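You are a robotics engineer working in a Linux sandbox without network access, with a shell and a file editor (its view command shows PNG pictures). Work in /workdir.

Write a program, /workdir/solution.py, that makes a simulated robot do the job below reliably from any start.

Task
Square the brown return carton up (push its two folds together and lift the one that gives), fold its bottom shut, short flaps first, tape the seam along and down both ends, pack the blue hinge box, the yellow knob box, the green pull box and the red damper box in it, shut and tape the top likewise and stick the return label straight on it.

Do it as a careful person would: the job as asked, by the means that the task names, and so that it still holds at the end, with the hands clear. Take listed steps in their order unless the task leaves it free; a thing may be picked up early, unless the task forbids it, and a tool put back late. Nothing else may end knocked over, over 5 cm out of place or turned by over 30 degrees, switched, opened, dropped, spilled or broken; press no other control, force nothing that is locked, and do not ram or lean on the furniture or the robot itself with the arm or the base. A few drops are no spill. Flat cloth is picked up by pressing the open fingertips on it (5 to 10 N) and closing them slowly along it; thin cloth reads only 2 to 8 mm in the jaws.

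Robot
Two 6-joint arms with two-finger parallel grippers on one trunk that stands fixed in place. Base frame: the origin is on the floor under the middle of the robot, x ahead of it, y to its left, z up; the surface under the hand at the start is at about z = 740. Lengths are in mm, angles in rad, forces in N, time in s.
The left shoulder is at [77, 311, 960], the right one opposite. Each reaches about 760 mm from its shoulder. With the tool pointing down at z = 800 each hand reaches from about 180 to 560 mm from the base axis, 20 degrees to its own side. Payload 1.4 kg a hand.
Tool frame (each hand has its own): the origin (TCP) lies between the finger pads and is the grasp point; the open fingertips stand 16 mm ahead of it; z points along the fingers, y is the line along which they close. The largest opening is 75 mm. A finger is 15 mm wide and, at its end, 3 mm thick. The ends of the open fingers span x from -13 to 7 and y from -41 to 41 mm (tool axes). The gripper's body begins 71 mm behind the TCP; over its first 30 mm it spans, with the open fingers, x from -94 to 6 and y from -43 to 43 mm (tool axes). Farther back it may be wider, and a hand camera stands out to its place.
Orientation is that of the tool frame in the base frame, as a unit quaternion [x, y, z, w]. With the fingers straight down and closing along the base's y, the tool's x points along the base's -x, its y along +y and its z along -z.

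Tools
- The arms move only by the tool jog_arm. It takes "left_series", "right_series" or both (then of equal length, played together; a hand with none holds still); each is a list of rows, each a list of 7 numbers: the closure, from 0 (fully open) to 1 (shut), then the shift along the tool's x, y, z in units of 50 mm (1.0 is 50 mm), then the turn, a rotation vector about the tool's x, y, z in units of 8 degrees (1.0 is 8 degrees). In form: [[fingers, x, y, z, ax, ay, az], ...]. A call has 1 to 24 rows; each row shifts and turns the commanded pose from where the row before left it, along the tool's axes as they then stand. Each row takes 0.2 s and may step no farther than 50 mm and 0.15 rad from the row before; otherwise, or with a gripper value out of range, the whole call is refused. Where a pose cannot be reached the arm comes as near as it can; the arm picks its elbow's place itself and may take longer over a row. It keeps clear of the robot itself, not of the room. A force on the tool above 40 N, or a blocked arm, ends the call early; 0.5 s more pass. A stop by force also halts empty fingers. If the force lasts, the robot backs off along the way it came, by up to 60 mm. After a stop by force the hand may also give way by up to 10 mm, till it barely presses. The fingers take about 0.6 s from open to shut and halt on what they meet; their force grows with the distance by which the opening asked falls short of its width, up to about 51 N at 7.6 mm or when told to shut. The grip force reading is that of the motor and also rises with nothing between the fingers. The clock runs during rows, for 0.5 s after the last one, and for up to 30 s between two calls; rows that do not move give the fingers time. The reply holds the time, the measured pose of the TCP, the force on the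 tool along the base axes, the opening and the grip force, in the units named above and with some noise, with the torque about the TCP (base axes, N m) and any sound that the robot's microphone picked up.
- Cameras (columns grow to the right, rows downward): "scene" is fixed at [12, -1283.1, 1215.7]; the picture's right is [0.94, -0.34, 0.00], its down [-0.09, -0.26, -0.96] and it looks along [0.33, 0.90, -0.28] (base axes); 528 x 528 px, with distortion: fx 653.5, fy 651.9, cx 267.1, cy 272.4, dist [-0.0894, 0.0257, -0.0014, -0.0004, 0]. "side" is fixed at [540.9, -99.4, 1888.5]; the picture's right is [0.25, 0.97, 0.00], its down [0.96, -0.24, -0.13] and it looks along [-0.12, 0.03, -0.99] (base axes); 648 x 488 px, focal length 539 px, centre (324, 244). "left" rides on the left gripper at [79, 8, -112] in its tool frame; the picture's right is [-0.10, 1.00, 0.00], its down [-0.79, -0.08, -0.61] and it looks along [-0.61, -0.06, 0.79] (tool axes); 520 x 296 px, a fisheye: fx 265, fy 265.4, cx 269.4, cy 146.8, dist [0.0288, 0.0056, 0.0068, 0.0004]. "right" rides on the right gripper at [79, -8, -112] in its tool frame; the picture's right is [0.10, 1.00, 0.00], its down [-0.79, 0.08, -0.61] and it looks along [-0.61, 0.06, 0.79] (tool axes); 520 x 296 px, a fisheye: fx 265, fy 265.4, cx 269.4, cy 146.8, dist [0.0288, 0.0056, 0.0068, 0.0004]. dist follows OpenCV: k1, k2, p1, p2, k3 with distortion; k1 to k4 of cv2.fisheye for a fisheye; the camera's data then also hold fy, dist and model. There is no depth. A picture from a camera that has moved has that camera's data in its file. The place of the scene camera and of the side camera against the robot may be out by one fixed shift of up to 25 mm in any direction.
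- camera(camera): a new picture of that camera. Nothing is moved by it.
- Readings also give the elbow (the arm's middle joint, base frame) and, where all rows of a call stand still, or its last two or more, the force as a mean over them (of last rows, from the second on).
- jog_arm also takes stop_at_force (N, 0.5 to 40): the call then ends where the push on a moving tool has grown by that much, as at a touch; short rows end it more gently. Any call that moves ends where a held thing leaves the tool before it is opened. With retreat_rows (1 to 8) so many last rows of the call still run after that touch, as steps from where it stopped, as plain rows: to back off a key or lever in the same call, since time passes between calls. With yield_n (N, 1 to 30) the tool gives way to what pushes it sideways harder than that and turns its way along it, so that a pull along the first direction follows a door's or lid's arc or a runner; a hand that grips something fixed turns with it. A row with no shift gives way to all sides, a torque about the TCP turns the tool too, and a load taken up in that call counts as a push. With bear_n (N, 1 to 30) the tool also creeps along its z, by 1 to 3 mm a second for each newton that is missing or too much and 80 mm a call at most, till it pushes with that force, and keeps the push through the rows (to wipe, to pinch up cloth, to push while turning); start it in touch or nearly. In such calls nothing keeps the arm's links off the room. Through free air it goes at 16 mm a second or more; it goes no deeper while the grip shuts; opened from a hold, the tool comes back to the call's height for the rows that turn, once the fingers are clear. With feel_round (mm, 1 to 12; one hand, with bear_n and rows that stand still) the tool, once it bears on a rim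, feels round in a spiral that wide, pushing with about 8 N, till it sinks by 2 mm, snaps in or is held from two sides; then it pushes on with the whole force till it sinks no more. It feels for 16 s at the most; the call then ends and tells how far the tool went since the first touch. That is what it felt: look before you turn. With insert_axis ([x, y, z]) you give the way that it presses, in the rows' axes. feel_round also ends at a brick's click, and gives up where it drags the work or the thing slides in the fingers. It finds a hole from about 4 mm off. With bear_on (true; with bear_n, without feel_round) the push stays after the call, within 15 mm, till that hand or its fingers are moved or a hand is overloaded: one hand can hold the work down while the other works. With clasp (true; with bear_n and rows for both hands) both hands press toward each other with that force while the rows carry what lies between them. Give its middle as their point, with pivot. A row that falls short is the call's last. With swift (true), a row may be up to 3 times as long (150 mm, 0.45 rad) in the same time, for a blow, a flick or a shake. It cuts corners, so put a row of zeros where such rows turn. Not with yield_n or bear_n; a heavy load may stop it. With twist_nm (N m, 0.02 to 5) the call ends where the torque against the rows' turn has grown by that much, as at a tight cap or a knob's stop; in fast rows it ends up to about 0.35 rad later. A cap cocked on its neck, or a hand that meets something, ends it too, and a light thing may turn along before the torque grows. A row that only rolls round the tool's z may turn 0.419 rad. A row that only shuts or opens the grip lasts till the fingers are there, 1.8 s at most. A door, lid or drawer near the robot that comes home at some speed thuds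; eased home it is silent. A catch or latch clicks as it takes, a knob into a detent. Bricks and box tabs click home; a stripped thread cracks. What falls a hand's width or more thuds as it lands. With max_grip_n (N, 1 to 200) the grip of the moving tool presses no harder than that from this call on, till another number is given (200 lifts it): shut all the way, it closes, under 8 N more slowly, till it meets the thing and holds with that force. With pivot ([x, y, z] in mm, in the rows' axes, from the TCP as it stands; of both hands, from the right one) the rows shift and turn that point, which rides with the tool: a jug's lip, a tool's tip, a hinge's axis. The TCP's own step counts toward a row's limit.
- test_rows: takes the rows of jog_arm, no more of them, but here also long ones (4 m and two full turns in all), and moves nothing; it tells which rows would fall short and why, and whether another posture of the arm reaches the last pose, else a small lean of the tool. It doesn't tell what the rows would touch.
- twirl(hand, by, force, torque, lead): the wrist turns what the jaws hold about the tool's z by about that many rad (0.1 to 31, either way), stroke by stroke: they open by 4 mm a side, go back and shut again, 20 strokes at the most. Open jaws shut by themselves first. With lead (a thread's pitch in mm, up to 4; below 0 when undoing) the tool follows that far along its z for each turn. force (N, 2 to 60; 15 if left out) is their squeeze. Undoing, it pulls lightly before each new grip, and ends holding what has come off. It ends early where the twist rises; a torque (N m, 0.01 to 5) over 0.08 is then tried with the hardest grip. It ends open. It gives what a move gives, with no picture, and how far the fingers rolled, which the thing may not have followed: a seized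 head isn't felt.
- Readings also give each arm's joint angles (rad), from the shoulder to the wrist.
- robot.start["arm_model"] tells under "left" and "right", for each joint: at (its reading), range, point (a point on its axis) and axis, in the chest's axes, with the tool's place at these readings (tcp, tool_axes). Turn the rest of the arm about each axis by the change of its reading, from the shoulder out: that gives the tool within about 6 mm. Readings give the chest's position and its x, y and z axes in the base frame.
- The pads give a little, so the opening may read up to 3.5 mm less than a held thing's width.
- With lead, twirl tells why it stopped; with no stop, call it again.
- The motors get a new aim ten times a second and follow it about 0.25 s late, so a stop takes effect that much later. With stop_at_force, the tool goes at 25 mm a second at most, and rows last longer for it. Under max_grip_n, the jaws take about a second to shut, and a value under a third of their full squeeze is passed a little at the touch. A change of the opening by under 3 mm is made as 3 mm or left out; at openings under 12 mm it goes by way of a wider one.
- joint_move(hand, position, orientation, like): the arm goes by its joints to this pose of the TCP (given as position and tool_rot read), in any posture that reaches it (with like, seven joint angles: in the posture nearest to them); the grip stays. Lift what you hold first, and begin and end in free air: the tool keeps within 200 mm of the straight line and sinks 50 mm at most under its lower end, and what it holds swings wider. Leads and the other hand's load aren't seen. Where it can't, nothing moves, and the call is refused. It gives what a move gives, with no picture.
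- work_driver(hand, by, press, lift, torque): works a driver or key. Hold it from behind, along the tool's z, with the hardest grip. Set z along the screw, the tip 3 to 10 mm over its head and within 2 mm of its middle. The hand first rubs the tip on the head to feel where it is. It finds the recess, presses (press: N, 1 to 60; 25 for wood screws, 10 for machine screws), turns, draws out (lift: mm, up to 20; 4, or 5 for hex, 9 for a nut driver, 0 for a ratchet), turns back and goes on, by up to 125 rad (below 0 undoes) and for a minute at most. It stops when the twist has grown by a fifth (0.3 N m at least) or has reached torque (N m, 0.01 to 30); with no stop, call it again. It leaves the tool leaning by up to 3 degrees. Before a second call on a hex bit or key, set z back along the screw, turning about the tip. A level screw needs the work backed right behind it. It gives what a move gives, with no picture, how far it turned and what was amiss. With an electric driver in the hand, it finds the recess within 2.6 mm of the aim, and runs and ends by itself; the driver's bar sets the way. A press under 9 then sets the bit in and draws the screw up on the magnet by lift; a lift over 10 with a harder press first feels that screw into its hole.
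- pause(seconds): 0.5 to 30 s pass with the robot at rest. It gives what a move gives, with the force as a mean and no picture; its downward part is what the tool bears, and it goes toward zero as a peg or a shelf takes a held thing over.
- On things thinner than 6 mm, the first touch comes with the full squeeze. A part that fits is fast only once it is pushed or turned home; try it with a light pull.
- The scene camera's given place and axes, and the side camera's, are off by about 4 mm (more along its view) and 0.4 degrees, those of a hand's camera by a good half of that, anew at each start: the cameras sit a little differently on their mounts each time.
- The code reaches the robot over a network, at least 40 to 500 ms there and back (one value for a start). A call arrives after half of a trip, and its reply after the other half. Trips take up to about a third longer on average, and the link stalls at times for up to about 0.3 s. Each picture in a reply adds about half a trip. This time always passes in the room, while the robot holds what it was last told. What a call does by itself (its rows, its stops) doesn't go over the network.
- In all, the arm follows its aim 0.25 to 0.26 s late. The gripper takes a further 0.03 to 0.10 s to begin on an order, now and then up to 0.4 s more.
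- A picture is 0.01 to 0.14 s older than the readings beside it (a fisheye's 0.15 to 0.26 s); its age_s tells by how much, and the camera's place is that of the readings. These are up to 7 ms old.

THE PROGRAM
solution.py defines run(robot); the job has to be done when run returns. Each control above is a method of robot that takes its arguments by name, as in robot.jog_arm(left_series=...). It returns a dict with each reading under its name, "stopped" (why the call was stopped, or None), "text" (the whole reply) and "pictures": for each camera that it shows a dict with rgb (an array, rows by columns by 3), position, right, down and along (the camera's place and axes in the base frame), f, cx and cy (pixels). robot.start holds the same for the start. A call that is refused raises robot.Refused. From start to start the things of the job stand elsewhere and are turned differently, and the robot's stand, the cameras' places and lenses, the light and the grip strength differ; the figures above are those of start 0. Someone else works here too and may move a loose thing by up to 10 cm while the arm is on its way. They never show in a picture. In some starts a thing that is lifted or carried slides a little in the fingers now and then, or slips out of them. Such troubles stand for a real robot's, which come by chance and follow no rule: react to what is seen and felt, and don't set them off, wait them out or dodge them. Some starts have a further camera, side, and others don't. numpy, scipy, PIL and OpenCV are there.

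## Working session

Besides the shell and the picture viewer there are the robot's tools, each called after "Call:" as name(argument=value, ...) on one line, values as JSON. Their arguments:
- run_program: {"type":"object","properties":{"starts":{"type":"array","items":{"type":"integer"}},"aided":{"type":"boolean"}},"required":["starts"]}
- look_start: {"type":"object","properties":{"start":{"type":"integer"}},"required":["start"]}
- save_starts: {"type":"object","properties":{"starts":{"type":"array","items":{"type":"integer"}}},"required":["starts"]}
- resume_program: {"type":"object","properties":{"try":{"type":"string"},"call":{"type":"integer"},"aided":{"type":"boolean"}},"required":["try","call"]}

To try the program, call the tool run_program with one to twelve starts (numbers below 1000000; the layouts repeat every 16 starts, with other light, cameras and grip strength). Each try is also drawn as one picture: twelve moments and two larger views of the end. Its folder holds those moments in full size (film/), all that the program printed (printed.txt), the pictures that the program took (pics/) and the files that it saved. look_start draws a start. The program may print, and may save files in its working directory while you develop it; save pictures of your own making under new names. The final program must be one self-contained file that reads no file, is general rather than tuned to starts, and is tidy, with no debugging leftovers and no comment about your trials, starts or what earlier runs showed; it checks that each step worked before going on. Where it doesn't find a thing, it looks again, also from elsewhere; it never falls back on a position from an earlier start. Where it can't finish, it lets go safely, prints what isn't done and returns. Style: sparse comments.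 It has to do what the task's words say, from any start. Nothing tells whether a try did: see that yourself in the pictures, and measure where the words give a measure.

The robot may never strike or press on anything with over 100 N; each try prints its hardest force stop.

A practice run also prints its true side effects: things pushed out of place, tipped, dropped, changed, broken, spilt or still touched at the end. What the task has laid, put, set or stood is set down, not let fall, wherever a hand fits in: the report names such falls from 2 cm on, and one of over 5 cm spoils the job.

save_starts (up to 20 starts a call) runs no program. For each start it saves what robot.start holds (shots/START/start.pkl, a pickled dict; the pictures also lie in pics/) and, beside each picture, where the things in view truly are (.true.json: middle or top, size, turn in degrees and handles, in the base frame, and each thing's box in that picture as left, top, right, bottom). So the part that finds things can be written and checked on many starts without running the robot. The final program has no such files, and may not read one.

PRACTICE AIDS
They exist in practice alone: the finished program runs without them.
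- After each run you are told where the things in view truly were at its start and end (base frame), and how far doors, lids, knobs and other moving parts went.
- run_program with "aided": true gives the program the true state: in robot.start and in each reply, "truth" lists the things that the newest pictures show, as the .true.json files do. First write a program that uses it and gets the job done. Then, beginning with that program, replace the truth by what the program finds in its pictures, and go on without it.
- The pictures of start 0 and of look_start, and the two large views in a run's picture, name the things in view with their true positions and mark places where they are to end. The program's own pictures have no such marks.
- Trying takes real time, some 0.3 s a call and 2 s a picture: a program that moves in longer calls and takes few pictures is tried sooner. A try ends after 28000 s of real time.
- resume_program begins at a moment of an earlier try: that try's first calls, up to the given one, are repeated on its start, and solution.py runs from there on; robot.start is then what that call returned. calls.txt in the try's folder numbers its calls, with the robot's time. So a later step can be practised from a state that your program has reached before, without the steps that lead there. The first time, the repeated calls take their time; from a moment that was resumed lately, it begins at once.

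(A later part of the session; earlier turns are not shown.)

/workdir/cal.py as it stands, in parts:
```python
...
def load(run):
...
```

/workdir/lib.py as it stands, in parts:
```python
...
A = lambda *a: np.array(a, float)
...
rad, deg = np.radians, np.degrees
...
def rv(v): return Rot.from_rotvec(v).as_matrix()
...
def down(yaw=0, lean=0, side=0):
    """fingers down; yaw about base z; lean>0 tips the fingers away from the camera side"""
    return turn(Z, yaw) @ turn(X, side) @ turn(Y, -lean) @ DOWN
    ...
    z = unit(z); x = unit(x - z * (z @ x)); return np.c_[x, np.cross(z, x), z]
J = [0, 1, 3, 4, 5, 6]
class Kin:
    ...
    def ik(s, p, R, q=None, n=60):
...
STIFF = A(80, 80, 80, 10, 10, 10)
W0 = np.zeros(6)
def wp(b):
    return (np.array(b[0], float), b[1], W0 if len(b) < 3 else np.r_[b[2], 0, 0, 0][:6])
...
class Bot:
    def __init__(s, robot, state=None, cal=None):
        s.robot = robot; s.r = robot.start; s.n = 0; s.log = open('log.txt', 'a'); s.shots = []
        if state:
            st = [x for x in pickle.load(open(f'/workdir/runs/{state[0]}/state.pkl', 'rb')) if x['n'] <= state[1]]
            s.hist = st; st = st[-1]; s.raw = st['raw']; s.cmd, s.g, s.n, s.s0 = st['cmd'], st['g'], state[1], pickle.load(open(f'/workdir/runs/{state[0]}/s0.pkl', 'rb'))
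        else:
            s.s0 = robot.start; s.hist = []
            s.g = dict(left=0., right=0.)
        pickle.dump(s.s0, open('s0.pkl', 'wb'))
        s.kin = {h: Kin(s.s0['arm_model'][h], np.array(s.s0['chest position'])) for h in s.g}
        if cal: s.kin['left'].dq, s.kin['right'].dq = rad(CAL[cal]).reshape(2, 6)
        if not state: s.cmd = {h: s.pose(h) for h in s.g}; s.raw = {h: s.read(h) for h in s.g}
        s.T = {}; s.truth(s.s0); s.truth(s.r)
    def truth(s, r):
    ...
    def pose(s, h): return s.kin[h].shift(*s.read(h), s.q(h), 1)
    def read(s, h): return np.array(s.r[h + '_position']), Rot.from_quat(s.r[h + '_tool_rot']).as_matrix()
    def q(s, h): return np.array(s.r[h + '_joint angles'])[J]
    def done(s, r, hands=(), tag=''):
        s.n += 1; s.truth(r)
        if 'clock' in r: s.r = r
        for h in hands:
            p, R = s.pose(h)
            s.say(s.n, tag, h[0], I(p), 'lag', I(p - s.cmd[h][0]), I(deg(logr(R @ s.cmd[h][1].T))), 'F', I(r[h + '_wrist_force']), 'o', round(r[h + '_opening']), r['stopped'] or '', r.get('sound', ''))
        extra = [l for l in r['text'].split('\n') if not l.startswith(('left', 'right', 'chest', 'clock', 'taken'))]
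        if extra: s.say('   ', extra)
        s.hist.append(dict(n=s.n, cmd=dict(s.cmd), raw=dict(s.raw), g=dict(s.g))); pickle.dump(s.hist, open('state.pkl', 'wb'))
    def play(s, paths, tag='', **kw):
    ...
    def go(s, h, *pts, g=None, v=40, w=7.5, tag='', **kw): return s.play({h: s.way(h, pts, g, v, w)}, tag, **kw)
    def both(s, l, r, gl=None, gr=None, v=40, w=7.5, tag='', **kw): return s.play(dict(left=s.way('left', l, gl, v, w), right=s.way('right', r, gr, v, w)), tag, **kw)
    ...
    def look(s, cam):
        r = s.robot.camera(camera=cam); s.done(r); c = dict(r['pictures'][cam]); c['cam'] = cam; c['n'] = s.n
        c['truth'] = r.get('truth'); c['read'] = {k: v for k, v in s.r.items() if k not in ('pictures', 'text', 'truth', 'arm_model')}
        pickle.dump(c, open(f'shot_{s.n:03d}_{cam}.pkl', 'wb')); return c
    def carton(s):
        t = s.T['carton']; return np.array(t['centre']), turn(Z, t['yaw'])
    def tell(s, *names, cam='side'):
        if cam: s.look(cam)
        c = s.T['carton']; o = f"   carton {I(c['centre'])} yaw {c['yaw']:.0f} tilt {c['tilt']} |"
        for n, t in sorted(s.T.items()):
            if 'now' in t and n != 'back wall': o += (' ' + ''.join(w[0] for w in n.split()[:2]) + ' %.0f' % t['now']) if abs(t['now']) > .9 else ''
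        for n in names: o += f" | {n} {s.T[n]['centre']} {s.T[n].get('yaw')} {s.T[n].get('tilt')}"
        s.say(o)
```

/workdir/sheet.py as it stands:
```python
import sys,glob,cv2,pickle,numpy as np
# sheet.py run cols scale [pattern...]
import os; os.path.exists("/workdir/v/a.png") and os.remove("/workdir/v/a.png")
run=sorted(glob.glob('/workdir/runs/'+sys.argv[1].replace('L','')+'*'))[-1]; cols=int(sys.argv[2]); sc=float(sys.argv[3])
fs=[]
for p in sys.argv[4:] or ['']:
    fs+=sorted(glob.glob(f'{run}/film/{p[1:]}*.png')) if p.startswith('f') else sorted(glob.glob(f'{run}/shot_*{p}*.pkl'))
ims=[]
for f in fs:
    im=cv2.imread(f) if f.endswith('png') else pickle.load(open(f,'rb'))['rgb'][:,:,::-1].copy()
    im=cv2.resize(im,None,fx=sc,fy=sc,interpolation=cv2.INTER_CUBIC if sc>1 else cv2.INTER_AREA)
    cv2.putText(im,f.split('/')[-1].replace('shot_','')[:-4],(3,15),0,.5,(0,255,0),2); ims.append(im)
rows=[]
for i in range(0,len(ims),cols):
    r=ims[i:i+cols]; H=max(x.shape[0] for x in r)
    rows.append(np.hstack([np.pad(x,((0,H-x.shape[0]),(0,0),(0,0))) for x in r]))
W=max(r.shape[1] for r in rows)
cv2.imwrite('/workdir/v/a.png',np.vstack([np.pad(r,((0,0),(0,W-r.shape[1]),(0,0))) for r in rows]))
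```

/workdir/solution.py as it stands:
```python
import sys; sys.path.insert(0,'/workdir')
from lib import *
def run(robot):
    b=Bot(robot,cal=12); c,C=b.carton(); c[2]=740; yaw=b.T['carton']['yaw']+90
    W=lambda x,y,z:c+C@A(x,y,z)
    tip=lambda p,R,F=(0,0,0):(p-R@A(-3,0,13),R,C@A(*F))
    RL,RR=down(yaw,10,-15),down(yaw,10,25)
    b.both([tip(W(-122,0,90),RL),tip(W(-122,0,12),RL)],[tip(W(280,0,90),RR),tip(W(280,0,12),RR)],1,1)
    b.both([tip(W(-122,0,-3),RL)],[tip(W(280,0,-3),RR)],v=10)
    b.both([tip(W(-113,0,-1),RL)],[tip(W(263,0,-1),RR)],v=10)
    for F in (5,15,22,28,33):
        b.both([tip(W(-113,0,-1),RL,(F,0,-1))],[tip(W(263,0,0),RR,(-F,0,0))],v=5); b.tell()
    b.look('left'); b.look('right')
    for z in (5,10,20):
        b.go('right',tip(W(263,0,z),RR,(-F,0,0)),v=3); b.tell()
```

Call:
run_program(starts=[12], aided=true)

```text
start 12: the program crashed; ended at 0 s after 0 calls; force stops 0; side effects: none; picture: runs/007_start12/film.png
truly, at the start (base frame, mm): brown return carton middle [430.0, 133.0, 742.0], turned -94.0 degrees; blue hinge box middle [457.0, 318.0, 759.0], turned 5.0 degrees; brown return carton inside top [386.0, 137.0, 818.0], turned -94.0 degrees; yellow knob box middle [555.0, 435.0, 759.0], turned 135.0 degrees; green pull box middle [685.0, 58.0, 755.0], turned -119.0 degrees; red damper box middle [673.0, 280.0, 754.0], turned -76.0 degrees; return label middle [547.0, -405.0, 815.0], turned -90.0 degrees; brown return carton back bottom flap middle [330.0, -9.0, 751.0], turned to 0.0 degrees (shut 90.0, open 0.0); brown return carton back wall middle [418.0, -16.0, 751.0], turned to 178.0 degrees (shut 90.0, open 0.0); brown return carton left bottom flap middle [348.0, 175.0, 748.0], turned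 to 0.0 degrees (shut 90.0, open 0.0); brown return carton left wall middle [433.0, 168.0, 748.0], turned to 2.0 degrees (shut 90.0, open 0.0); brown return carton front bottom flap middle [341.0, 140.0, 742.0], turned to 0.0 degrees (shut 90.0, open 0.0); brown return carton back top flap middle [507.0, -23.0, 751.0], turned to 0.0 degrees (shut 90.0, open 0.0); brown return carton left top flap middle [517.0, 162.0, 748.0], turned to 0.0 degrees (shut 90.0, open 0.0); brown return carton front top flap middle [519.0, 126.0, 742.0], turned to 0.0 degrees (shut 90.0, open 0.0); red tape gun middle [545.0, -205.0, 769.0], turned 24.0 degrees
truly, at the end (base frame, mm): brown return carton middle [430.0, 133.0, 742.0], turned -94.0 degrees; blue hinge box middle [457.0, 318.0, 759.0], turned 5.0 degrees; brown return carton inside top [386.0, 137.0, 818.0], turned -94.0 degrees; yellow knob box middle [555.0, 435.0, 759.0], turned 135.0 degrees; green pull box middle [685.0, 58.0, 755.0], turned -119.0 degrees; red damper box middle [673.0, 280.0, 754.0], turned -76.0 degrees; return label middle [547.0, -405.0, 815.0], turned -90.0 degrees; brown return carton back bottom flap middle [330.0, -9.0, 751.0], turned to 0.0 degrees (shut 90.0, open 0.0); brown return carton back wall middle [418.0, -16.0, 751.0], turned to 178.0 degrees (shut 90.0, open 0.0); brown return carton left bottom flap middle [348.0, 175.0, 748.0], turned to 0.0 degrees (shut 90.0, open 0.0); brown return carton left wall middle [433.0, 168.0, 748.0], turned to 2.0 degrees (shut 90.0, open 0.0); brown return carton front bottom flap middle [341.0, 140.0, 742.0], turned to 0.0 degrees (shut 90.0, open 0.0); brown return carton back top flap middle [507.0, -23.0, 751.0], turned to 0.0 degrees (shut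 90.0, open 0.0); brown return carton left top flap middle [517.0, 162.0, 748.0], turned to 0.0 degrees (shut 90.0, open 0.0); brown return carton front top flap middle [519.0, 126.0, 742.0], turned to 0.0 degrees (shut 90.0, open 0.0); red tape gun middle [545.0, -205.0, 769.0], turned 24.0 degrees
truly, parts that move: brown return carton back bottom flap turns from 90 (shut) to 0 (open) degrees: 0 at the start, 0 to 0 on the way, 0 at the end; brown return carton back wall turns from 90 (shut) to 0 (open) degrees: 178 at the start, 178 to 178 on the way, 178 at the end; brown return carton left bottom flap turns from 90 (shut) to 0 (open) degrees: 0 at the start, 0 to 0 on the way, 0 at the end; brown return carton left wall turns from 90 (shut) to 0 (open) degrees: 2 at the start, 2 to 2 on the way, 2 at the end; brown return carton front bottom flap turns from 90 (shut) to 0 (open) degrees: 0 at the start, 0 to 0 on the way, 0 at the end; brown return carton back top flap turns from 90 (shut) to 0 (open) degrees: 0 at the start, 0 to 0 on the way, 0 at the end; brown return carton left top flap turns from 90 (shut) to 0 (open) degrees: 0 at the start, 0 to 0 on the way, 0 at the end; brown return carton front top flap turns from 90 (shut) to 0 (open) degrees: 0 at the start, 0 to 0 on the way, 0 at the end
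Traceback (most recent call last):
  File "solution.py", line 2, in <module>
    from lib import *
  File "/workdir/lib.py", line 19, in <module>
    class Kin:
  File "/workdir/lib.py", line 39, in Kin
    def shift(s, p, R, q, sign, w=W0):
                                  ^^
NameError: name 'W0' is not defined
```

```bash
cd /workdir; ./ll; python3 sheet.py L 2 1.2 left right
```

```text
cat: /workdir/runs/007_start12/log.txt: No such file or directory
Traceback (most recent call last):
  File "/workdir/sheet.py", line 17, in <module>
    W=max(r.shape[1] for r in rows)
ValueError: max() iterable argument is empty
```

```bash
cd /workdir; python3 - <<'E'
s=open('lib.py').read()
s=s.replace("W0 = np.zeros(6)\n","").replace("J = [0, 1","W0 = np.zeros(6)\nJ = [0, 1")
open('lib.py','w').write(s)
E
cat > dry.py <<'E'
import sys,re,runpy,os,glob,shutil
from lib import *
src=open('/workdir/solution.py').read()
class Mock:
    class Refused(Exception): pass
    def __init__(s):
        m=re.search(r"Bot\(robot, ?\('(\w+)', ?(\d+)\)",src); s.n=0
        if m:
            s0=pickle.load(open(f'/workdir/runs/{m[1]}/s0.pkl','rb')); H=[x for x in pickle.load(open(f'/workdir/runs/{m[1]}/state.pkl','rb')) if x['n']<=int(m[2])][-1]
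            s.raw=dict(H['raw']); s.start=dict(s0); s.start['truth']=list(H.get('T',{}).values()) or s0['truth']; s.qq=H.get('q')
        else:
            s0=pickle.load(open(sorted(glob.glob(f'/workdir/runs/*_start{sys.argv[1]}/s0.pkl'))[0],'rb')); s.start=dict(s0); s.qq=None
            s.raw={h:(np.array(s0[h+'_position']),Rot.from_quat(s0[h+'_tool_rot']).as_matrix()) for h in ('left','right')}
        s.k={h:Kin(s0['arm_model'][h],np.array(s0['chest position'])) for h in s.raw}; s.q=s.qq or {h:s.k[h].at for h in s.raw}
        s.start=s.reply()
    def reply(s):
        r=dict(s.start); r['text']=''; r['stopped']=None
        for h in s.raw:
            s.q[h],e=s.k[h].ik(*s.raw[h],s.q[h]); r[h+'_position']=s.raw[h][0]; r[h+'_tool_rot']=Rot.from_matrix(s.raw[h][1]).as_quat(); r[h+'_joint angles']=np.insert(s.q[h],2,0)
            if e>2: print('raw unreachable',s.n,h,round(e))
        return r
    def jog_arm(s,left_series=None,right_series=None,**kw):
        s.n+=1
        for h,rows in (('left',left_series),('right',right_series)):
            for w in rows or []:
                w=np.array(w); p,R=s.raw[h]; s.raw[h]=(p+R@w[1:4]*50,R@rv(rad(w[4:]*8)))
                if np.linalg.norm(w[1:4])>1 or rad(8*np.linalg.norm(w[4:]))>.15: print('ROW TOO LONG',s.n,h,w)
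                s.q[h],e=s.k[h].ik(*s.raw[h],s.q[h])
        return s.reply()
    def joint_move(s,hand,position,orientation,**kw): s.raw[hand]=(np.array(position),Rot.from_quat(orientation).as_matrix()); return s.reply()
    def pause(s,seconds): s.n+=1; return s.reply()
    def camera(s,camera): s.n+=1; return dict(text='',stopped=None,pictures=s.start['pictures'])
shutil.rmtree('/tmp/dry',ignore_errors=True); os.makedirs('/tmp/dry'); os.chdir('/tmp/dry')
runpy.run_path('/workdir/solution.py')['run'](Mock())
L=open('log.txt').read().split('\n')
for i,l in enumerate(L):
    if 'UNRE' in l or 'HIT' in l: print(l,'<',L[min(i+1,len(L)-1)][:14])
print('dry ok')
E
sed -i "s/raw=dict(s.raw), g=dict(s.g)))/raw=dict(s.raw), g=dict(s.g), T=dict(s.T), q={h: s.q(h) for h in s.g}))/; s/        s.T = {}; s.truth(s.s0); s.truth(s.r)/        s.T = dict(s.hist[-1].get('T', {})) if state else {}; s.truth(s.r)\n        if 'clock' not in s.r: raise ValueError('resume from a move')/" lib.py
python3 dry.py 12
```

```text
dry ok
```

Call:
run_program(starts=[12], aided=true)

```text
start 12: the program ran to its end; ended at 23 s after 21 calls; force stops 0; side effects: return carton is still touched; return carton right is still touched; return carton left is still touched; picture: runs/008_start12/film.png
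truly, at the start (base frame, mm): brown return carton middle [430.0, 133.0, 742.0], turned -94.0 degrees; blue hinge box middle [457.0, 318.0, 759.0], turned 5.0 degrees; brown return carton inside top [386.0, 137.0, 818.0], turned -94.0 degrees; yellow knob box middle [555.0, 435.0, 759.0], turned 135.0 degrees; green pull box middle [685.0, 58.0, 755.0], turned -119.0 degrees; red damper box middle [673.0, 280.0, 754.0], turned -76.0 degrees; return label middle [547.0, -405.0, 815.0], turned -90.0 degrees; brown return carton back bottom flap middle [330.0, -9.0, 751.0], turned to 0.0 degrees (shut 90.0, open 0.0); brown return carton back wall middle [418.0, -16.0, 751.0], turned to 178.0 degrees (shut 90.0, open 0.0); brown return carton left bottom flap middle [348.0, 175.0, 748.0], turned to 0.0 degrees (shut 90.0, open 0.0); brown return carton left wall middle [433.0, 168.0, 748.0], turned to 2.0 degrees (shut 90.0, open 0.0); brown return carton front bottom flap middle [341.0, 140.0, 742.0], turned to 0.0 degrees (shut 90.0, open 0.0); brown return carton back top flap middle [507.0, -23.0, 751.0], turned to 0.0 degrees (shut 90.0, open 0.0); brown return carton left top flap middle [517.0, 162.0, 748.0], turned to 0.0 degrees (shut 90.0, open 0.0); brown return carton front top flap middle [519.0, 126.0, 742.0], turned to 0.0 degrees (shut 90.0, open 0.0); red tape gun middle [545.0, -205.0, 769.0], turned 24.0 degrees
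truly, at the end (base frame, mm): brown return carton middle [429.0, 139.0, 743.0], turned -95.0 degrees; blue hinge box middle [457.0, 318.0, 759.0], turned 5.0 degrees; brown return carton inside top [385.0, 144.0, 820.0], turned -95.0 degrees; yellow knob box middle [555.0, 435.0, 759.0], turned 135.0 degrees; green pull box middle [685.0, 58.0, 755.0], turned -119.0 degrees; red damper box middle [673.0, 280.0, 754.0], turned -76.0 degrees; return label middle [547.0, -405.0, 815.0], turned -90.0 degrees; brown return carton left wall middle [432.0, 174.0, 749.0], turned to 2.0 degrees (shut 90.0, open 0.0); brown return carton right wall middle [412.0, -45.0, 749.0], turned to 2.0 degrees (shut 90.0, open 0.0); brown return carton left top flap middle [517.0, 166.0, 749.0], turned to 0.0 degrees (shut 90.0, open 0.0); brown return carton back wall middle [415.0, -10.0, 755.0], turned to 178.0 degrees (shut 90.0, open 0.0); brown return carton left bottom flap middle [348.0, 182.0, 749.0], turned to 0.0 degrees (shut 90.0, open 0.0); brown return carton right bottom flap middle [327.0, -37.0, 749.0], turned to -0.0 degrees (shut 90.0, open 0.0); brown return carton front top flap middle [518.0, 131.0, 743.0], turned to 0.0 degrees (shut 90.0, open 0.0); brown return carton back top flap middle [504.0, -18.0, 755.0], turned to 0.0 degrees (shut 90.0, open 0.0); brown return carton front bottom flap middle [341.0, 147.0, 743.0], turned to 0.0 degrees (shut 90.0, open 0.0)
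truly, parts that move: brown return carton back bottom flap turns from 90 (shut) to 0 (open) degrees: 0 at the start, 0 to 0 on the way, 0 at the end; brown return carton back wall turns from 90 (shut) to 0 (open) degrees: 178 at the start, 178 to 178 on the way, 178 at the end; brown return carton left bottom flap turns from 90 (shut) to 0 (open) degrees: 0 at the start, 0 to 0 on the way, 0 at the end; brown return carton left wall turns from 90 (shut) to 0 (open) degrees: 2 at the start, 2 to 2 on the way, 2 at the end; brown return carton front bottom flap turns from 90 (shut) to 0 (open) degrees: 0 at the start, 0 to 0 on the way, 0 at the end; brown return carton back top flap turns from 90 (shut) to 0 (open) degrees: 0 at the start, 0 to 0 on the way, 0 at the end; brown return carton left top flap turns from 90 (shut) to 0 (open) degrees: 0 at the start, 0 to 0 on the way, 0 at the end; brown return carton front top flap turns from 90 (shut) to 0 (open) degrees: 0 at the start, 0 to 0 on the way, 0 at the end
```

```bash
cd /workdir; ./ll; python3 sheet.py L 2 1.2 left right
```

```text
1 l [436 258 770] lag [2 0 6] [0 -1 0] F [0 -1 1] o 0 
1 r [409 -150 767] lag [4 1 4] [0 -1 0] F [0 0 1] o 0 
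2 l [437 259 755] lag [3 0 6] [0 -1 0] F [1 -1 2] o 0 
2 r [408 -151 752] lag [3 1 4] [0 -1 0] F [2 1 1] o 0 
3 l [435 252 754] lag [2 3 3] [0 0 0] F [0 0 0] o 0 
3 r [404 -137 752] lag [-2 -3 2] [0 0 0] F [-1 -1 1] o 0 
4 l [434 248 754] lag [1 -1 4] [0 0 0] F [1 5 3] o 0 
4 r [404 -134 753] lag [-2 1 2] [0 0 0] F [-2 -4 0] o 0 
 carton [430 137 742] yaw -94 tilt 0 | lw 2
6 l [434 244 755] lag [1 -5 4] [-1 0 -1] F [0 13 3] o 0 
6 r [404 -131 754] lag [-2 4 3] [1 0 0] F [-3 -13 0] o 0 
 carton [430 137 742] yaw -94 tilt 0 | lw 2
8 l [433 242 755] lag [0 -7 4] [-1 0 -1] F [2 19 2] o 0 
8 r [404 -128 755] lag [-2 6 4] [1 0 0] F [-4 -21 0] o 0 
 carton [431 137 742] yaw -94 tilt 0 | lw 2
10 l [433 240 755] lag [0 -9 4] [-1 0 -1] F [2 25 3] o 0 
10 r [404 -127 755] lag [-2 7 4] [1 0 1] F [-4 -24 1] o 0 
 carton [431 137 742] yaw -94 tilt 0 | lw 2
12 l [432 239 755] lag [-1 -10 4] [-2 0 -1] F [2 29 4] o 0 
12 r [405 -125 756] lag [-2 9 5] [1 0 1] F [-5 -30 0] o 0 
 carton [431 137 742] yaw -94 tilt 0 | lw 2
16 r [404 -133 754] lag [-2 1 -2] [-1 0 0] F [1 -2 0] o 0 
 carton [431 139 742] yaw -94 tilt 0 | lw 2 rw 2
18 r [403 -132 754] lag [-3 2 -7] [-1 0 0] F [2 -2 -2] o 0 
 carton [431 139 742] yaw -95 tilt 0 | lw 2 rw 2
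20 r [398 -132 760] lag [-8 2 -11] [-1 1 0] F [0 -4 -1] o 0 
 carton [429 139 743] yaw -95 tilt 1 | lw 2 rw 2
```

```bash
cd /workdir
cat > solution.py <<'E'
import sys; sys.path.insert(0,'/workdir')
from lib import *
def run(robot):
    b=Bot(robot,cal=12); c,C=b.carton(); c[2]=740; yaw=b.T['carton']['yaw']+90
    W=lambda x,y,z:c+C@A(x,y,z)
    tip=lambda p,R,F=(0,0,0):(p-R@A(-3,0,14),R,C@A(*F))
    RL,RR=down(yaw,0,-35),down(yaw,0,45)
    b.both([tip(W(-122,0,90),RL),tip(W(-122,0,12),RL)],[tip(W(280,0,90),RR),tip(W(280,0,12),RR)],1,1)
    b.both([tip(W(-122,0,0),RL,(0,0,-3))],[tip(W(280,0,0),RR,(0,0,-3))],v=10)
    for z in (3,6,9):
        b.both([tip(W(-122,0,0),RL,(0,0,-2))],[tip(W(280,0,z+15),RR),tip(W(280,0,z),RR)],v=10)
        b.both([tip(W(-113,0,0),RL,(0,0,-2))],[tip(W(263,0,z),RR)],v=10)
        for F in (10,27):
            b.both([tip(W(-113,0,0),RL,(F*.8,0,-2))],[tip(W(263,0,z),RR,(-F,0,1))],v=5); b.tell()
        if b.T['left wall']['now']>3: break
        b.both([tip(W(-113,0,0),RL)],[tip(W(263,0,z),RR)],v=10)
    b.look('left'); b.look('right')
E
python3 dry.py 12
```

```text
dry ok
```

Call:
run_program(starts=[12], aided=true)

```text
start 12: the program ran to its end; ended at 42 s after 25 calls; force stops 0; side effects: return carton left is still touched; picture: runs/009_start12/film.png
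truly, at the start (base frame, mm): brown return carton middle [430.0, 133.0, 742.0], turned -94.0 degrees; blue hinge box middle [457.0, 318.0, 759.0], turned 5.0 degrees; brown return carton inside top [386.0, 137.0, 818.0], turned -94.0 degrees; yellow knob box middle [555.0, 435.0, 759.0], turned 135.0 degrees; green pull box middle [685.0, 58.0, 755.0], turned -119.0 degrees; red damper box middle [673.0, 280.0, 754.0], turned -76.0 degrees; return label middle [547.0, -405.0, 815.0], turned -90.0 degrees; brown return carton back bottom flap middle [330.0, -9.0, 751.0], turned to 0.0 degrees (shut 90.0, open 0.0); brown return carton back wall middle [418.0, -16.0, 751.0], turned to 178.0 degrees (shut 90.0, open 0.0); brown return carton left bottom flap middle [348.0, 175.0, 748.0], turned to 0.0 degrees (shut 90.0, open 0.0); brown return carton left wall middle [433.0, 168.0, 748.0], turned to 2.0 degrees (shut 90.0, open 0.0); brown return carton front bottom flap middle [341.0, 140.0, 742.0], turned to 0.0 degrees (shut 90.0, open 0.0); brown return carton back top flap middle [507.0, -23.0, 751.0], turned to 0.0 degrees (shut 90.0, open 0.0); brown return carton left top flap middle [517.0, 162.0, 748.0], turned to 0.0 degrees (shut 90.0, open 0.0); brown return carton front top flap middle [519.0, 126.0, 742.0], turned to 0.0 degrees (shut 90.0, open 0.0); red tape gun middle [545.0, -205.0, 769.0], turned 24.0 degrees
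truly, at the end (base frame, mm): brown return carton middle [439.0, 171.0, 742.0], turned -95.0 degrees; blue hinge box middle [457.0, 318.0, 759.0], turned 5.0 degrees; brown return carton inside top [394.0, 175.0, 818.0], turned -95.0 degrees; yellow knob box middle [555.0, 435.0, 759.0], turned 135.0 degrees; green pull box middle [685.0, 58.0, 755.0], turned -119.0 degrees; red damper box middle [673.0, 280.0, 754.0], turned -76.0 degrees; return label middle [547.0, -405.0, 815.0], turned -90.0 degrees; brown return carton left wall middle [442.0, 206.0, 748.0], turned to 2.0 degrees (shut 90.0, open 0.0); brown return carton left bottom flap middle [357.0, 214.0, 748.0], turned to 0.0 degrees (shut 90.0, open 0.0); brown return carton left top flap middle [526.0, 198.0, 748.0], turned to 0.0 degrees (shut 90.0, open 0.0); brown return carton front bottom flap middle [350.0, 179.0, 742.0], turned to 0.0 degrees (shut 90.0, open 0.0); brown return carton right wall middle [422.0, -13.0, 744.0], turned to 2.0 degrees (shut 90.0, open 0.0); brown return carton front top flap middle [527.0, 163.0, 742.0], turned to 0.0 degrees (shut 90.0, open 0.0); brown return carton back wall middle [425.0, 22.0, 751.0], turned to 178.0 degrees (shut 90.0, open 0.0); brown return carton right bottom flap middle [337.0, -5.0, 744.0], turned to -0.0 degrees (shut 90.0, open 0.0); red tape gun middle [547.0, -206.0, 769.0], turned 24.0 degrees
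truly, parts that move: brown return carton back bottom flap turns from 90 (shut) to 0 (open) degrees: 0 at the start, 0 to 0 on the way, 0 at the end; brown return carton back wall turns from 90 (shut) to 0 (open) degrees: 178 at the start, 178 to 178 on the way, 178 at the end; brown return carton left bottom flap turns from 90 (shut) to 0 (open) degrees: 0 at the start, 0 to 0 on the way, 0 at the end; brown return carton left wall turns from 90 (shut) to 0 (open) degrees: 2 at the start, 2 to 2 on the way, 2 at the end; brown return carton front bottom flap turns from 90 (shut) to 0 (open) degrees: 0 at the start, 0 to 0 on the way, 0 at the end; brown return carton back top flap turns from 90 (shut) to 0 (open) degrees: 0 at the start, 0 to 0 on the way, 0 at the end; brown return carton left top flap turns from 90 (shut) to 0 (open) degrees: 0 at the start, 0 to 0 on the way, 0 at the end; brown return carton front top flap turns from 90 (shut) to 0 (open) degrees: 0 at the start, 0 to 0 on the way, 0 at the end
```

```bash
cd /workdir; ./ll; python3 sheet.py L 2 1.2 left right
```

```text
1 l [439 263 769] lag [2 1 6] [1 0 0] F [0 -1 1] o 0 
1 r [410 -156 765] lag [3 0 4] [-1 -1 0] F [0 0 1] o 0 
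2 l [439 264 758] lag [3 1 6] [1 -1 0] F [-1 0 5] o 0 
2 r [409 -157 752] lag [2 -1 2] [-1 -1 0] F [-1 1 3] o 0 
3 l [439 264 758] lag [3 1 7] [0 -1 0] F [-1 -1 4] o 0 
3 r [408 -156 755] lag [1 0 2] [0 -1 0] F [0 1 2] o 0 
4 l [440 257 756] lag [4 3 5] [0 -1 0] F [0 -1 2] o 0 
4 r [410 -141 756] lag [2 -2 3] [0 -1 0] F [-1 0 0] o 0 
5 l [435 231 762] lag [0 -23 10] [-4 0 -1] F [0 0 1] o 0 
5 r [405 -115 771] lag [-3 24 18] [6 0 2] F [-1 0 0] o 0 
 carton [430 143 742] yaw -94 tilt 0 | lw 2
7 l [414 181 781] lag [-22 -73 30] [-15 7 0] F [0 0 0] o 0 
7 r [396 -71 801] lag [-12 68 48] [17 0 7] F [-2 -1 1] o 0 
 carton [430 143 742] yaw -94 tilt 0 | lw 2
9 l [427 240 757] lag [-8 -14 5] [-3 3 1] F [0 -2 2] o 0 
9 r [410 -136 757] lag [2 3 4] [1 -1 0] F [-2 0 1] o 0 
10 l [431 253 756] lag [-5 -10 5] [-2 1 0] F [-1 -2 3] o 0 
10 r [407 -154 761] lag [0 2 5] [0 0 0] F [-1 -1 0] o 0 
11 l [431 250 756] lag [-5 -4 4] [-2 2 1] F [1 1 4] o 0 
11 r [410 -139 762] lag [2 0 6] [0 -1 0] F [0 0 1] o 0 
12 l [427 229 758] lag [-9 -25 7] [-5 2 -1] F [0 1 1] o 0 
12 r [407 -113 775] lag [-1 26 19] [6 -1 2] F [0 -1 0] o 0 
 carton [433 153 742] yaw -94 tilt 0 | lw 2
14 l [414 181 781] lag [-22 -73 29] [-15 7 0] F [1 1 1] o 0 
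14 r [396 -71 805] lag [-12 68 49] [17 0 7] F [-1 -1 0] o 0 
 carton [433 153 742] yaw -94 tilt 0 | lw 2
16 l [428 240 757] lag [-7 -14 5] [-3 2 0] F [0 -2 2] o 0 
16 r [410 -135 761] lag [2 4 5] [1 -1 0] F [-1 0 1] o 0 
17 l [432 254 756] lag [-4 -9 5] [-2 1 0] F [-2 -2 2] o 0 
17 r [408 -154 764] lag [1 2 5] [0 0 0] F [0 0 0] o 0 
18 l [432 251 756] lag [-3 -3 5] [-2 1 1] F [1 0 4] o 0 
18 r [410 -139 764] lag [2 0 5] [1 -1 0] F [0 -1 -1] o 0 
19 l [429 229 761] lag [-7 -25 9] [-5 2 -1] F [0 0 0] o 0 
19 r [406 -113 778] lag [-2 26 19] [7 -1 2] F [-1 1 1] o 0 
 carton [436 163 742] yaw -95 tilt 0 | lw 2
21 l [414 180 781] lag [-21 -74 30] [-15 7 -1] F [0 0 0] o 0 
21 r [396 -72 808] lag [-12 67 49] [17 0 7] F [0 -1 0] o 0 
 carton [436 163 742] yaw -95 tilt 0 | lw 2
23 l [427 241 757] lag [-8 -13 6] [-3 2 1] F [0 -1 2] o 0 
23 r [409 -136 763] lag [1 3 4] [1 0 0] F [0 1 1] o 0 
```

```bash
cd /workdir; cat > solution.py <<'E'
import sys; sys.path.insert(0,'/workdir')
from lib import *
def run(robot):
    b=Bot(robot,cal=12); c,C=b.carton(); c[2]=740; yaw=b.T['carton']['yaw']+90
    W=lambda x,y,z:c+C@A(x,y,z)
    tip=lambda p,R,F=(0,0,0):(p-R@A(-3,0,14),R,C@A(*F))
    RL,RR=down(yaw,0,-25),down(yaw,0,5)
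    b.both([tip(W(-119,0,90),RL),tip(W(-119,0,12),RL)],[tip(W(290,0,90),RR),tip(W(290,0,12),RR)],1,1)
    b.both([tip(W(-119,0,0),RL,(0,0,-2))],[tip(W(290,0,0),RR,(0,0,-2))],v=10)
    b.both([tip(W(-95,0,0),RL,(2,0,-2))],[tip(W(281,0,0),RR,(-1,0,-1))],v=10)
    b.both([tip(W(-95,0,0),RL,(7,0,-2))],[tip(W(281,0,0),RR,(-7,0,0))],v=10); b.tell()
    b.go('right',tip(W(279,0,30),RR,(-7,0,1)),v=5); b.tell()
    for F in (12,18):
        b.both([tip(W(-95,0,0),RL,(F,0,-3))],[tip(W(279,0,30),RR,(-F,0,0))],v=10); b.tell()
    b.look('left'); b.look('right')
E
python3 dry.py 12
```

```text
dry ok
```

Call:
run_program(starts=[12], aided=true)

```text
start 12: the program ran to its end; ended at 15 s after 13 calls; force stops 0; side effects: return carton is still touched; return carton back is still touched; return carton left is still touched; picture: runs/010_start12/film.png
truly, at the start (base frame, mm): brown return carton middle [430.0, 133.0, 742.0], turned -94.0 degrees; blue hinge box middle [457.0, 318.0, 759.0], turned 5.0 degrees; brown return carton inside top [386.0, 137.0, 818.0], turned -94.0 degrees; yellow knob box middle [555.0, 435.0, 759.0], turned 135.0 degrees; green pull box middle [685.0, 58.0, 755.0], turned -119.0 degrees; red damper box middle [673.0, 280.0, 754.0], turned -76.0 degrees; return label middle [547.0, -405.0, 815.0], turned -90.0 degrees; brown return carton back bottom flap middle [330.0, -9.0, 751.0], turned to 0.0 degrees (shut 90.0, open 0.0); brown return carton back wall middle [418.0, -16.0, 751.0], turned to 178.0 degrees (shut 90.0, open 0.0); brown return carton left bottom flap middle [348.0, 175.0, 748.0], turned to 0.0 degrees (shut 90.0, open 0.0); brown return carton left wall middle [433.0, 168.0, 748.0], turned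 to 2.0 degrees (shut 90.0, open 0.0); brown return carton front bottom flap middle [341.0, 140.0, 742.0], turned to 0.0 degrees (shut 90.0, open 0.0); brown return carton back top flap middle [507.0, -23.0, 751.0], turned to 0.0 degrees (shut 90.0, open 0.0); brown return carton left top flap middle [517.0, 162.0, 748.0], turned to 0.0 degrees (shut 90.0, open 0.0); brown return carton front top flap middle [519.0, 126.0, 742.0], turned to 0.0 degrees (shut 90.0, open 0.0); red tape gun middle [545.0, -205.0, 769.0], turned 24.0 degrees
truly, at the end (base frame, mm): brown return carton middle [429.0, 121.0, 749.0], turned -94.0 degrees; blue hinge box middle [457.0, 318.0, 759.0], turned 5.0 degrees; brown return carton inside top [385.0, 129.0, 825.0], turned -94.0 degrees; yellow knob box middle [555.0, 435.0, 759.0], turned 135.0 degrees; green pull box middle [685.0, 58.0, 755.0], turned -119.0 degrees; red damper box middle [673.0, 280.0, 754.0], turned -76.0 degrees; return label middle [547.0, -405.0, 815.0], turned -90.0 degrees; brown return carton right wall middle [414.0, -63.0, 763.0], turned to 2.0 degrees (shut 90.0, open 0.0); brown return carton left wall middle [432.0, 156.0, 753.0], turned to 2.0 degrees (shut 90.0, open 0.0); brown return carton left top flap middle [516.0, 149.0, 753.0], turned to 0.0 degrees (shut 90.0, open 0.0); brown return carton back wall middle [417.0, -28.0, 767.0], turned to 178.0 degrees (shut 90.0, open 0.0); brown return carton left bottom flap middle [347.0, 163.0, 753.0], turned to 0.0 degrees (shut 90.0, open 0.0); brown return carton right bottom flap middle [330.0, -57.0, 763.0], turned to -0.0 degrees (shut 90.0, open 0.0); brown return carton back top flap middle [506.0, -35.0, 767.0], turned to 0.0 degrees (shut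 90.0, open 0.0); brown return carton front top flap middle [517.0, 114.0, 749.0], turned to 0.0 degrees (shut 90.0, open 0.0); red tape gun middle [545.0, -205.0, 769.0], turned 24.0 degrees
truly, parts that move: brown return carton back bottom flap turns from 90 (shut) to 0 (open) degrees: 0 at the start, 0 to 0 on the way, 0 at the end; brown return carton back wall turns from 90 (shut) to 0 (open) degrees: 178 at the start, 178 to 178 on the way, 178 at the end; brown return carton left bottom flap turns from 90 (shut) to 0 (open) degrees: 0 at the start, 0 to 0 on the way, 0 at the end; brown return carton left wall turns from 90 (shut) to 0 (open) degrees: 2 at the start, 2 to 2 on the way, 2 at the end; brown return carton front bottom flap turns from 90 (shut) to 0 (open) degrees: 0 at the start, 0 to 0 on the way, 0 at the end; brown return carton back top flap turns from 90 (shut) to 0 (open) degrees: 0 at the start, 0 to 0 on the way, 0 at the end; brown return carton left top flap turns from 90 (shut) to 0 (open) degrees: 0 at the start, 0 to 0 on the way, 0 at the end; brown return carton front top flap turns from 90 (shut) to 0 (open) degrees: 0 at the start, 0 to 0 on the way, 0 at the end
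```

```bash
cd /workdir; ./ll; python3 sheet.py L 2 1.2 left right
```

```text
1 l [439 258 771] lag [3 0 6] [1 0 0] F [0 -1 1] o 0 
1 r [410 -156 771] lag [3 1 5] [0 -1 0] F [0 1 1] o 0 
2 l [437 259 754] lag [1 1 1] [1 0 0] F [-1 0 1] o 0 
2 r [408 -157 754] lag [2 0 0] [0 -1 0] F [0 0 1] o 0 
3 l [436 234 752] lag [2 0 0] [0 0 0] F [2 2 1] o 0 
3 r [407 -149 755] lag [0 -1 1] [0 0 0] F [-1 0 0] o 0 
4 l [435 232 752] lag [1 -2 0] [0 0 0] F [2 7 2] o 0 
4 r [407 -145 755] lag [0 3 1] [1 0 0] F [-2 -7 0] o 0 
 carton [429 121 742] yaw -95 tilt 0 | lw 2
6 r [408 -145 777] lag [0 2 -7] [1 0 0] F [-1 -6 -1] o 0 
 carton [429 121 748] yaw -95 tilt 3 | lw 2
8 l [433 231 752] lag [-1 -3 0] [-1 0 0] F [-1 11 3] o 0 
8 r [408 -143 779] lag [1 4 -5] [1 0 0] F [0 -10 0] o 0 
 carton [429 121 748] yaw -95 tilt 3 | lw 2
10 l [433 229 753] lag [-1 -5 0] [-1 0 0] F [0 16 2] o 0 
10 r [409 -140 780] lag [1 6 -4] [1 0 0] F [1 -16 1] o 0 
 carton [429 121 749] yaw -94 tilt 4 | lw 2
```

```bash
cd /workdir; cat > solution.py <<'E'
import sys; sys.path.insert(0,'/workdir')
from lib import *
def run(robot):
    b=Bot(robot,('010_start12',3),cal=12); b.tell(); c,C=b.carton(); c[2]=740; yaw=b.T['carton']['yaw']+90
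    W=lambda x,y,z:c+C@A(x,y,z)
    tip=lambda p,R,F=(0,0,0):(p-R@A(-3,0,14),R,C@A(*F))
    RL,RR=down(yaw,0,-25),down(yaw,0,45)
    b.go('right',tip(W(280,0,10),RR),tip(W(283,0,3),RR,(0,0,-2)),g=.92)
    RL=down(yaw,0,-40)
    b.go('left',tip(W(-100,0,0),down(yaw,0,-25),(2,0,-2)),tip(W(-108,0,2),RL,(0,0,-2)))
    b.both([tip(W(-101,0,2),RL,(2,0,-2))],[tip(W(274,0,4),RR,(-2,0,-2))],v=10)
    b.both([tip(W(-101,0,2),RL,(7,0,-2))],[tip(W(274,0,4),RR,(-7,0,-2))],v=10); b.tell()
    b.look('left'); b.look('right')
    b.go('right',tip(W(274,0,25),RR,(-7,0,1)),v=5); b.tell()
    for F in (12,18):
        b.both([tip(W(-101,0,2),RL,(F,0,-3))],[tip(W(274,0,25),RR,(-F,0,0))],v=10); b.tell()
    b.look('left'); b.look('right')
E
python3 dry.py 12
```

```text
dry ok
```

Call:
resume_program(try="010_start12", call=3, aided=true)

```text
start 12: the program ran to its end; ended at 21 s after 16 calls; force stops 0; side effects: none; picture: runs/011_start12/film.png
truly, at the start (base frame, mm): brown return carton middle [430.0, 133.0, 742.0], turned -94.0 degrees; blue hinge box middle [457.0, 318.0, 759.0], turned 5.0 degrees; brown return carton inside top [386.0, 137.0, 818.0], turned -94.0 degrees; yellow knob box middle [555.0, 435.0, 759.0], turned 135.0 degrees; green pull box middle [685.0, 58.0, 755.0], turned -119.0 degrees; red damper box middle [673.0, 280.0, 754.0], turned -76.0 degrees; return label middle [547.0, -405.0, 815.0], turned -90.0 degrees; brown return carton back bottom flap middle [330.0, -9.0, 751.0], turned to 0.0 degrees (shut 90.0, open 0.0); brown return carton back wall middle [418.0, -16.0, 751.0], turned to 178.0 degrees (shut 90.0, open 0.0); brown return carton left bottom flap middle [348.0, 175.0, 748.0], turned to 0.0 degrees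 (shut 90.0, open 0.0); brown return carton left wall middle [433.0, 168.0, 748.0], turned to 2.0 degrees (shut 90.0, open 0.0); brown return carton front bottom flap middle [341.0, 140.0, 742.0], turned to 0.0 degrees (shut 90.0, open 0.0); brown return carton back top flap middle [507.0, -23.0, 751.0], turned to 0.0 degrees (shut 90.0, open 0.0); brown return carton left top flap middle [517.0, 162.0, 748.0], turned to 0.0 degrees (shut 90.0, open 0.0); brown return carton front top flap middle [519.0, 126.0, 742.0], turned to 0.0 degrees (shut 90.0, open 0.0); red tape gun middle [545.0, -205.0, 769.0], turned 24.0 degrees
truly, at the end (base frame, mm): brown return carton middle [421.0, 91.0, 742.0], turned -96.0 degrees; blue hinge box middle [457.0, 318.0, 759.0], turned 5.0 degrees; brown return carton inside top [377.0, 96.0, 819.0], turned -96.0 degrees; yellow knob box middle [555.0, 435.0, 759.0], turned 135.0 degrees; green pull box middle [685.0, 58.0, 755.0], turned -119.0 degrees; red damper box middle [673.0, 280.0, 754.0], turned -76.0 degrees; return label middle [547.0, -405.0, 815.0], turned -90.0 degrees; brown return carton left wall middle [425.0, 126.0, 748.0], turned to 2.0 degrees (shut 90.0, open 0.0); brown return carton right wall middle [403.0, -93.0, 744.0], turned to 2.0 degrees (shut 90.0, open 0.0); brown return carton back wall middle [407.0, -58.0, 751.0], turned to 178.0 degrees (shut 90.0, open 0.0); brown return carton right top flap middle [488.0, -101.0, 744.0], turned to 0.0 degrees (shut 90.0, open 0.0); brown return carton left top flap middle [509.0, 118.0, 748.0], turned to 0.0 degrees (shut 90.0, open 0.0); brown return carton left bottom flap middle [340.0, 135.0, 748.0], turned to 0.0 degrees (shut 90.0, open 0.0); brown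 return carton right bottom flap middle [319.0, -84.0, 744.0], turned to 0.0 degrees (shut 90.0, open 0.0); brown return carton back top flap middle [495.0, -67.0, 751.0], turned to 0.0 degrees (shut 90.0, open 0.0); brown return carton back bottom flap middle [318.0, -49.0, 751.0], turned to 0.0 degrees (shut 90.0, open 0.0)
truly, parts that move: brown return carton back bottom flap turns from 90 (shut) to 0 (open) degrees: 0 at the start, 0 to 0 on the way, 0 at the end; brown return carton back wall turns from 90 (shut) to 0 (open) degrees: 178 at the start, 178 to 178 on the way, 178 at the end; brown return carton left bottom flap turns from 90 (shut) to 0 (open) degrees: 0 at the start, 0 to 0 on the way, 0 at the end; brown return carton left wall turns from 90 (shut) to 0 (open) degrees: 2 at the start, 2 to 2 on the way, 2 at the end; brown return carton front bottom flap turns from 90 (shut) to 0 (open) degrees: 0 at the start, 0 to 0 on the way, 0 at the end; brown return carton back top flap turns from 90 (shut) to 0 (open) degrees: 0 at the start, 0 to 0 on the way, 0 at the end; brown return carton left top flap turns from 90 (shut) to 0 (open) degrees: 0 at the start, 0 to 0 on the way, 0 at the end; brown return carton front top flap turns from 90 (shut) to 0 (open) degrees: 0 at the start, 0 to 0 on the way, 0 at the end
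```

```bash
cd /workdir; ./ll; python3 sheet.py L 2 1.2 left right
```

```text
 carton [429 121 742] yaw -95 tilt 0 | lw 2
5 r [404 -171 755] lag [3 -1 3] [-1 -1 0] F [-1 1 0] o 6 
6 l [435 239 749] lag [-2 1 -4] [2 0 0] F [-2 0 0] o 0 
7 l [435 231 751] lag [-1 0 -1] [0 0 -1] F [0 0 0] o 0 
7 r [404 -164 755] lag [3 -2 2] [0 -1 0] F [0 -1 1] o 6 
8 l [434 229 752] lag [-1 -2 -1] [0 0 0] F [1 5 0] o 0 
8 r [404 -162 756] lag [3 0 2] [0 -1 0] F [0 -5 1] o 6 
 carton [426 115 742] yaw -95 tilt 0 | lw 2
12 r [399 -146 780] lag [-2 16 5] [4 0 1] F [0 -1 -1] o 6 
 carton [422 99 745] yaw -95 tilt 2 | lw 2 rw 2
14 l [427 196 763] lag [-8 -35 11] [-6 2 -1] F [1 0 1] o 0 
14 r [395 -134 788] lag [-6 28 14] [7 1 2] F [-1 0 0] o 6 
 carton [421 91 742] yaw -96 tilt 0 | lw 2 rw 2
16 l [419 176 773] lag [-16 -55 21] [-11 5 -1] F [0 0 1] o 0 
16 r [393 -118 798] lag [-8 44 23] [11 1 4] F [0 -2 -2] o 6 
 carton [421 91 742] yaw -96 tilt 0 | lw 2 rw 2
```

```bash
cd /workdir
cat > solution.py <<'E'
import sys; sys.path.insert(0,'/workdir')
from lib import *
def run(robot):
    b=Bot(robot,('010_start12',3),cal=12); b.tell(); c,C=b.carton(); c[2]=740; yaw=b.T['carton']['yaw']+90
    W=lambda x,y,z:c+C@A(x,y,z)
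    tip=lambda p,R,F=(0,0,0):(p-R@A(-3,0,14),R,C@A(*F))
    RL,RR=down(yaw-90,0,22),down(yaw,0,22)
    b.both([tip(W(-118,0,60),b.cmd['left'][1]),tip(W(25,-140,50),RL),tip(W(25,-142,10),RL)],[tip(W(275,0,10),RR),tip(W(275,-40,10),RR)])
    b.both([tip(W(25,-142,0),RL,(0,0,-3))],[tip(W(275,-40,0),RR,(0,0,-2))],v=10)
    z0=b.pose('left')[0][2]
    b.go('left',tip(W(25,-142,20),RL),tip(W(25,-142,4),RL),v=10)
    b.go('left',tip(W(25,-118,6),RL),v=5); b.tell(); b.look('left')
    b.go('left',tip(W(25,-116,4),RL,(0,0,-12)),v=5); b.tell(); b.look('left')
    c,C=b.carton(); c[2]=740
    b.go('right',tip(W(263,-40,0),RR,(-5,-1.5,-1)),v=5); b.tell()
    for z in (10,25,45):
        b.go('right',tip(W(260-z*z/300,-40,z),RR,(-6,-2,2)),v=5); b.tell()
    b.look('left'); b.look('scene')
E
python3 dry.py 12
```

```text
dry ok
```

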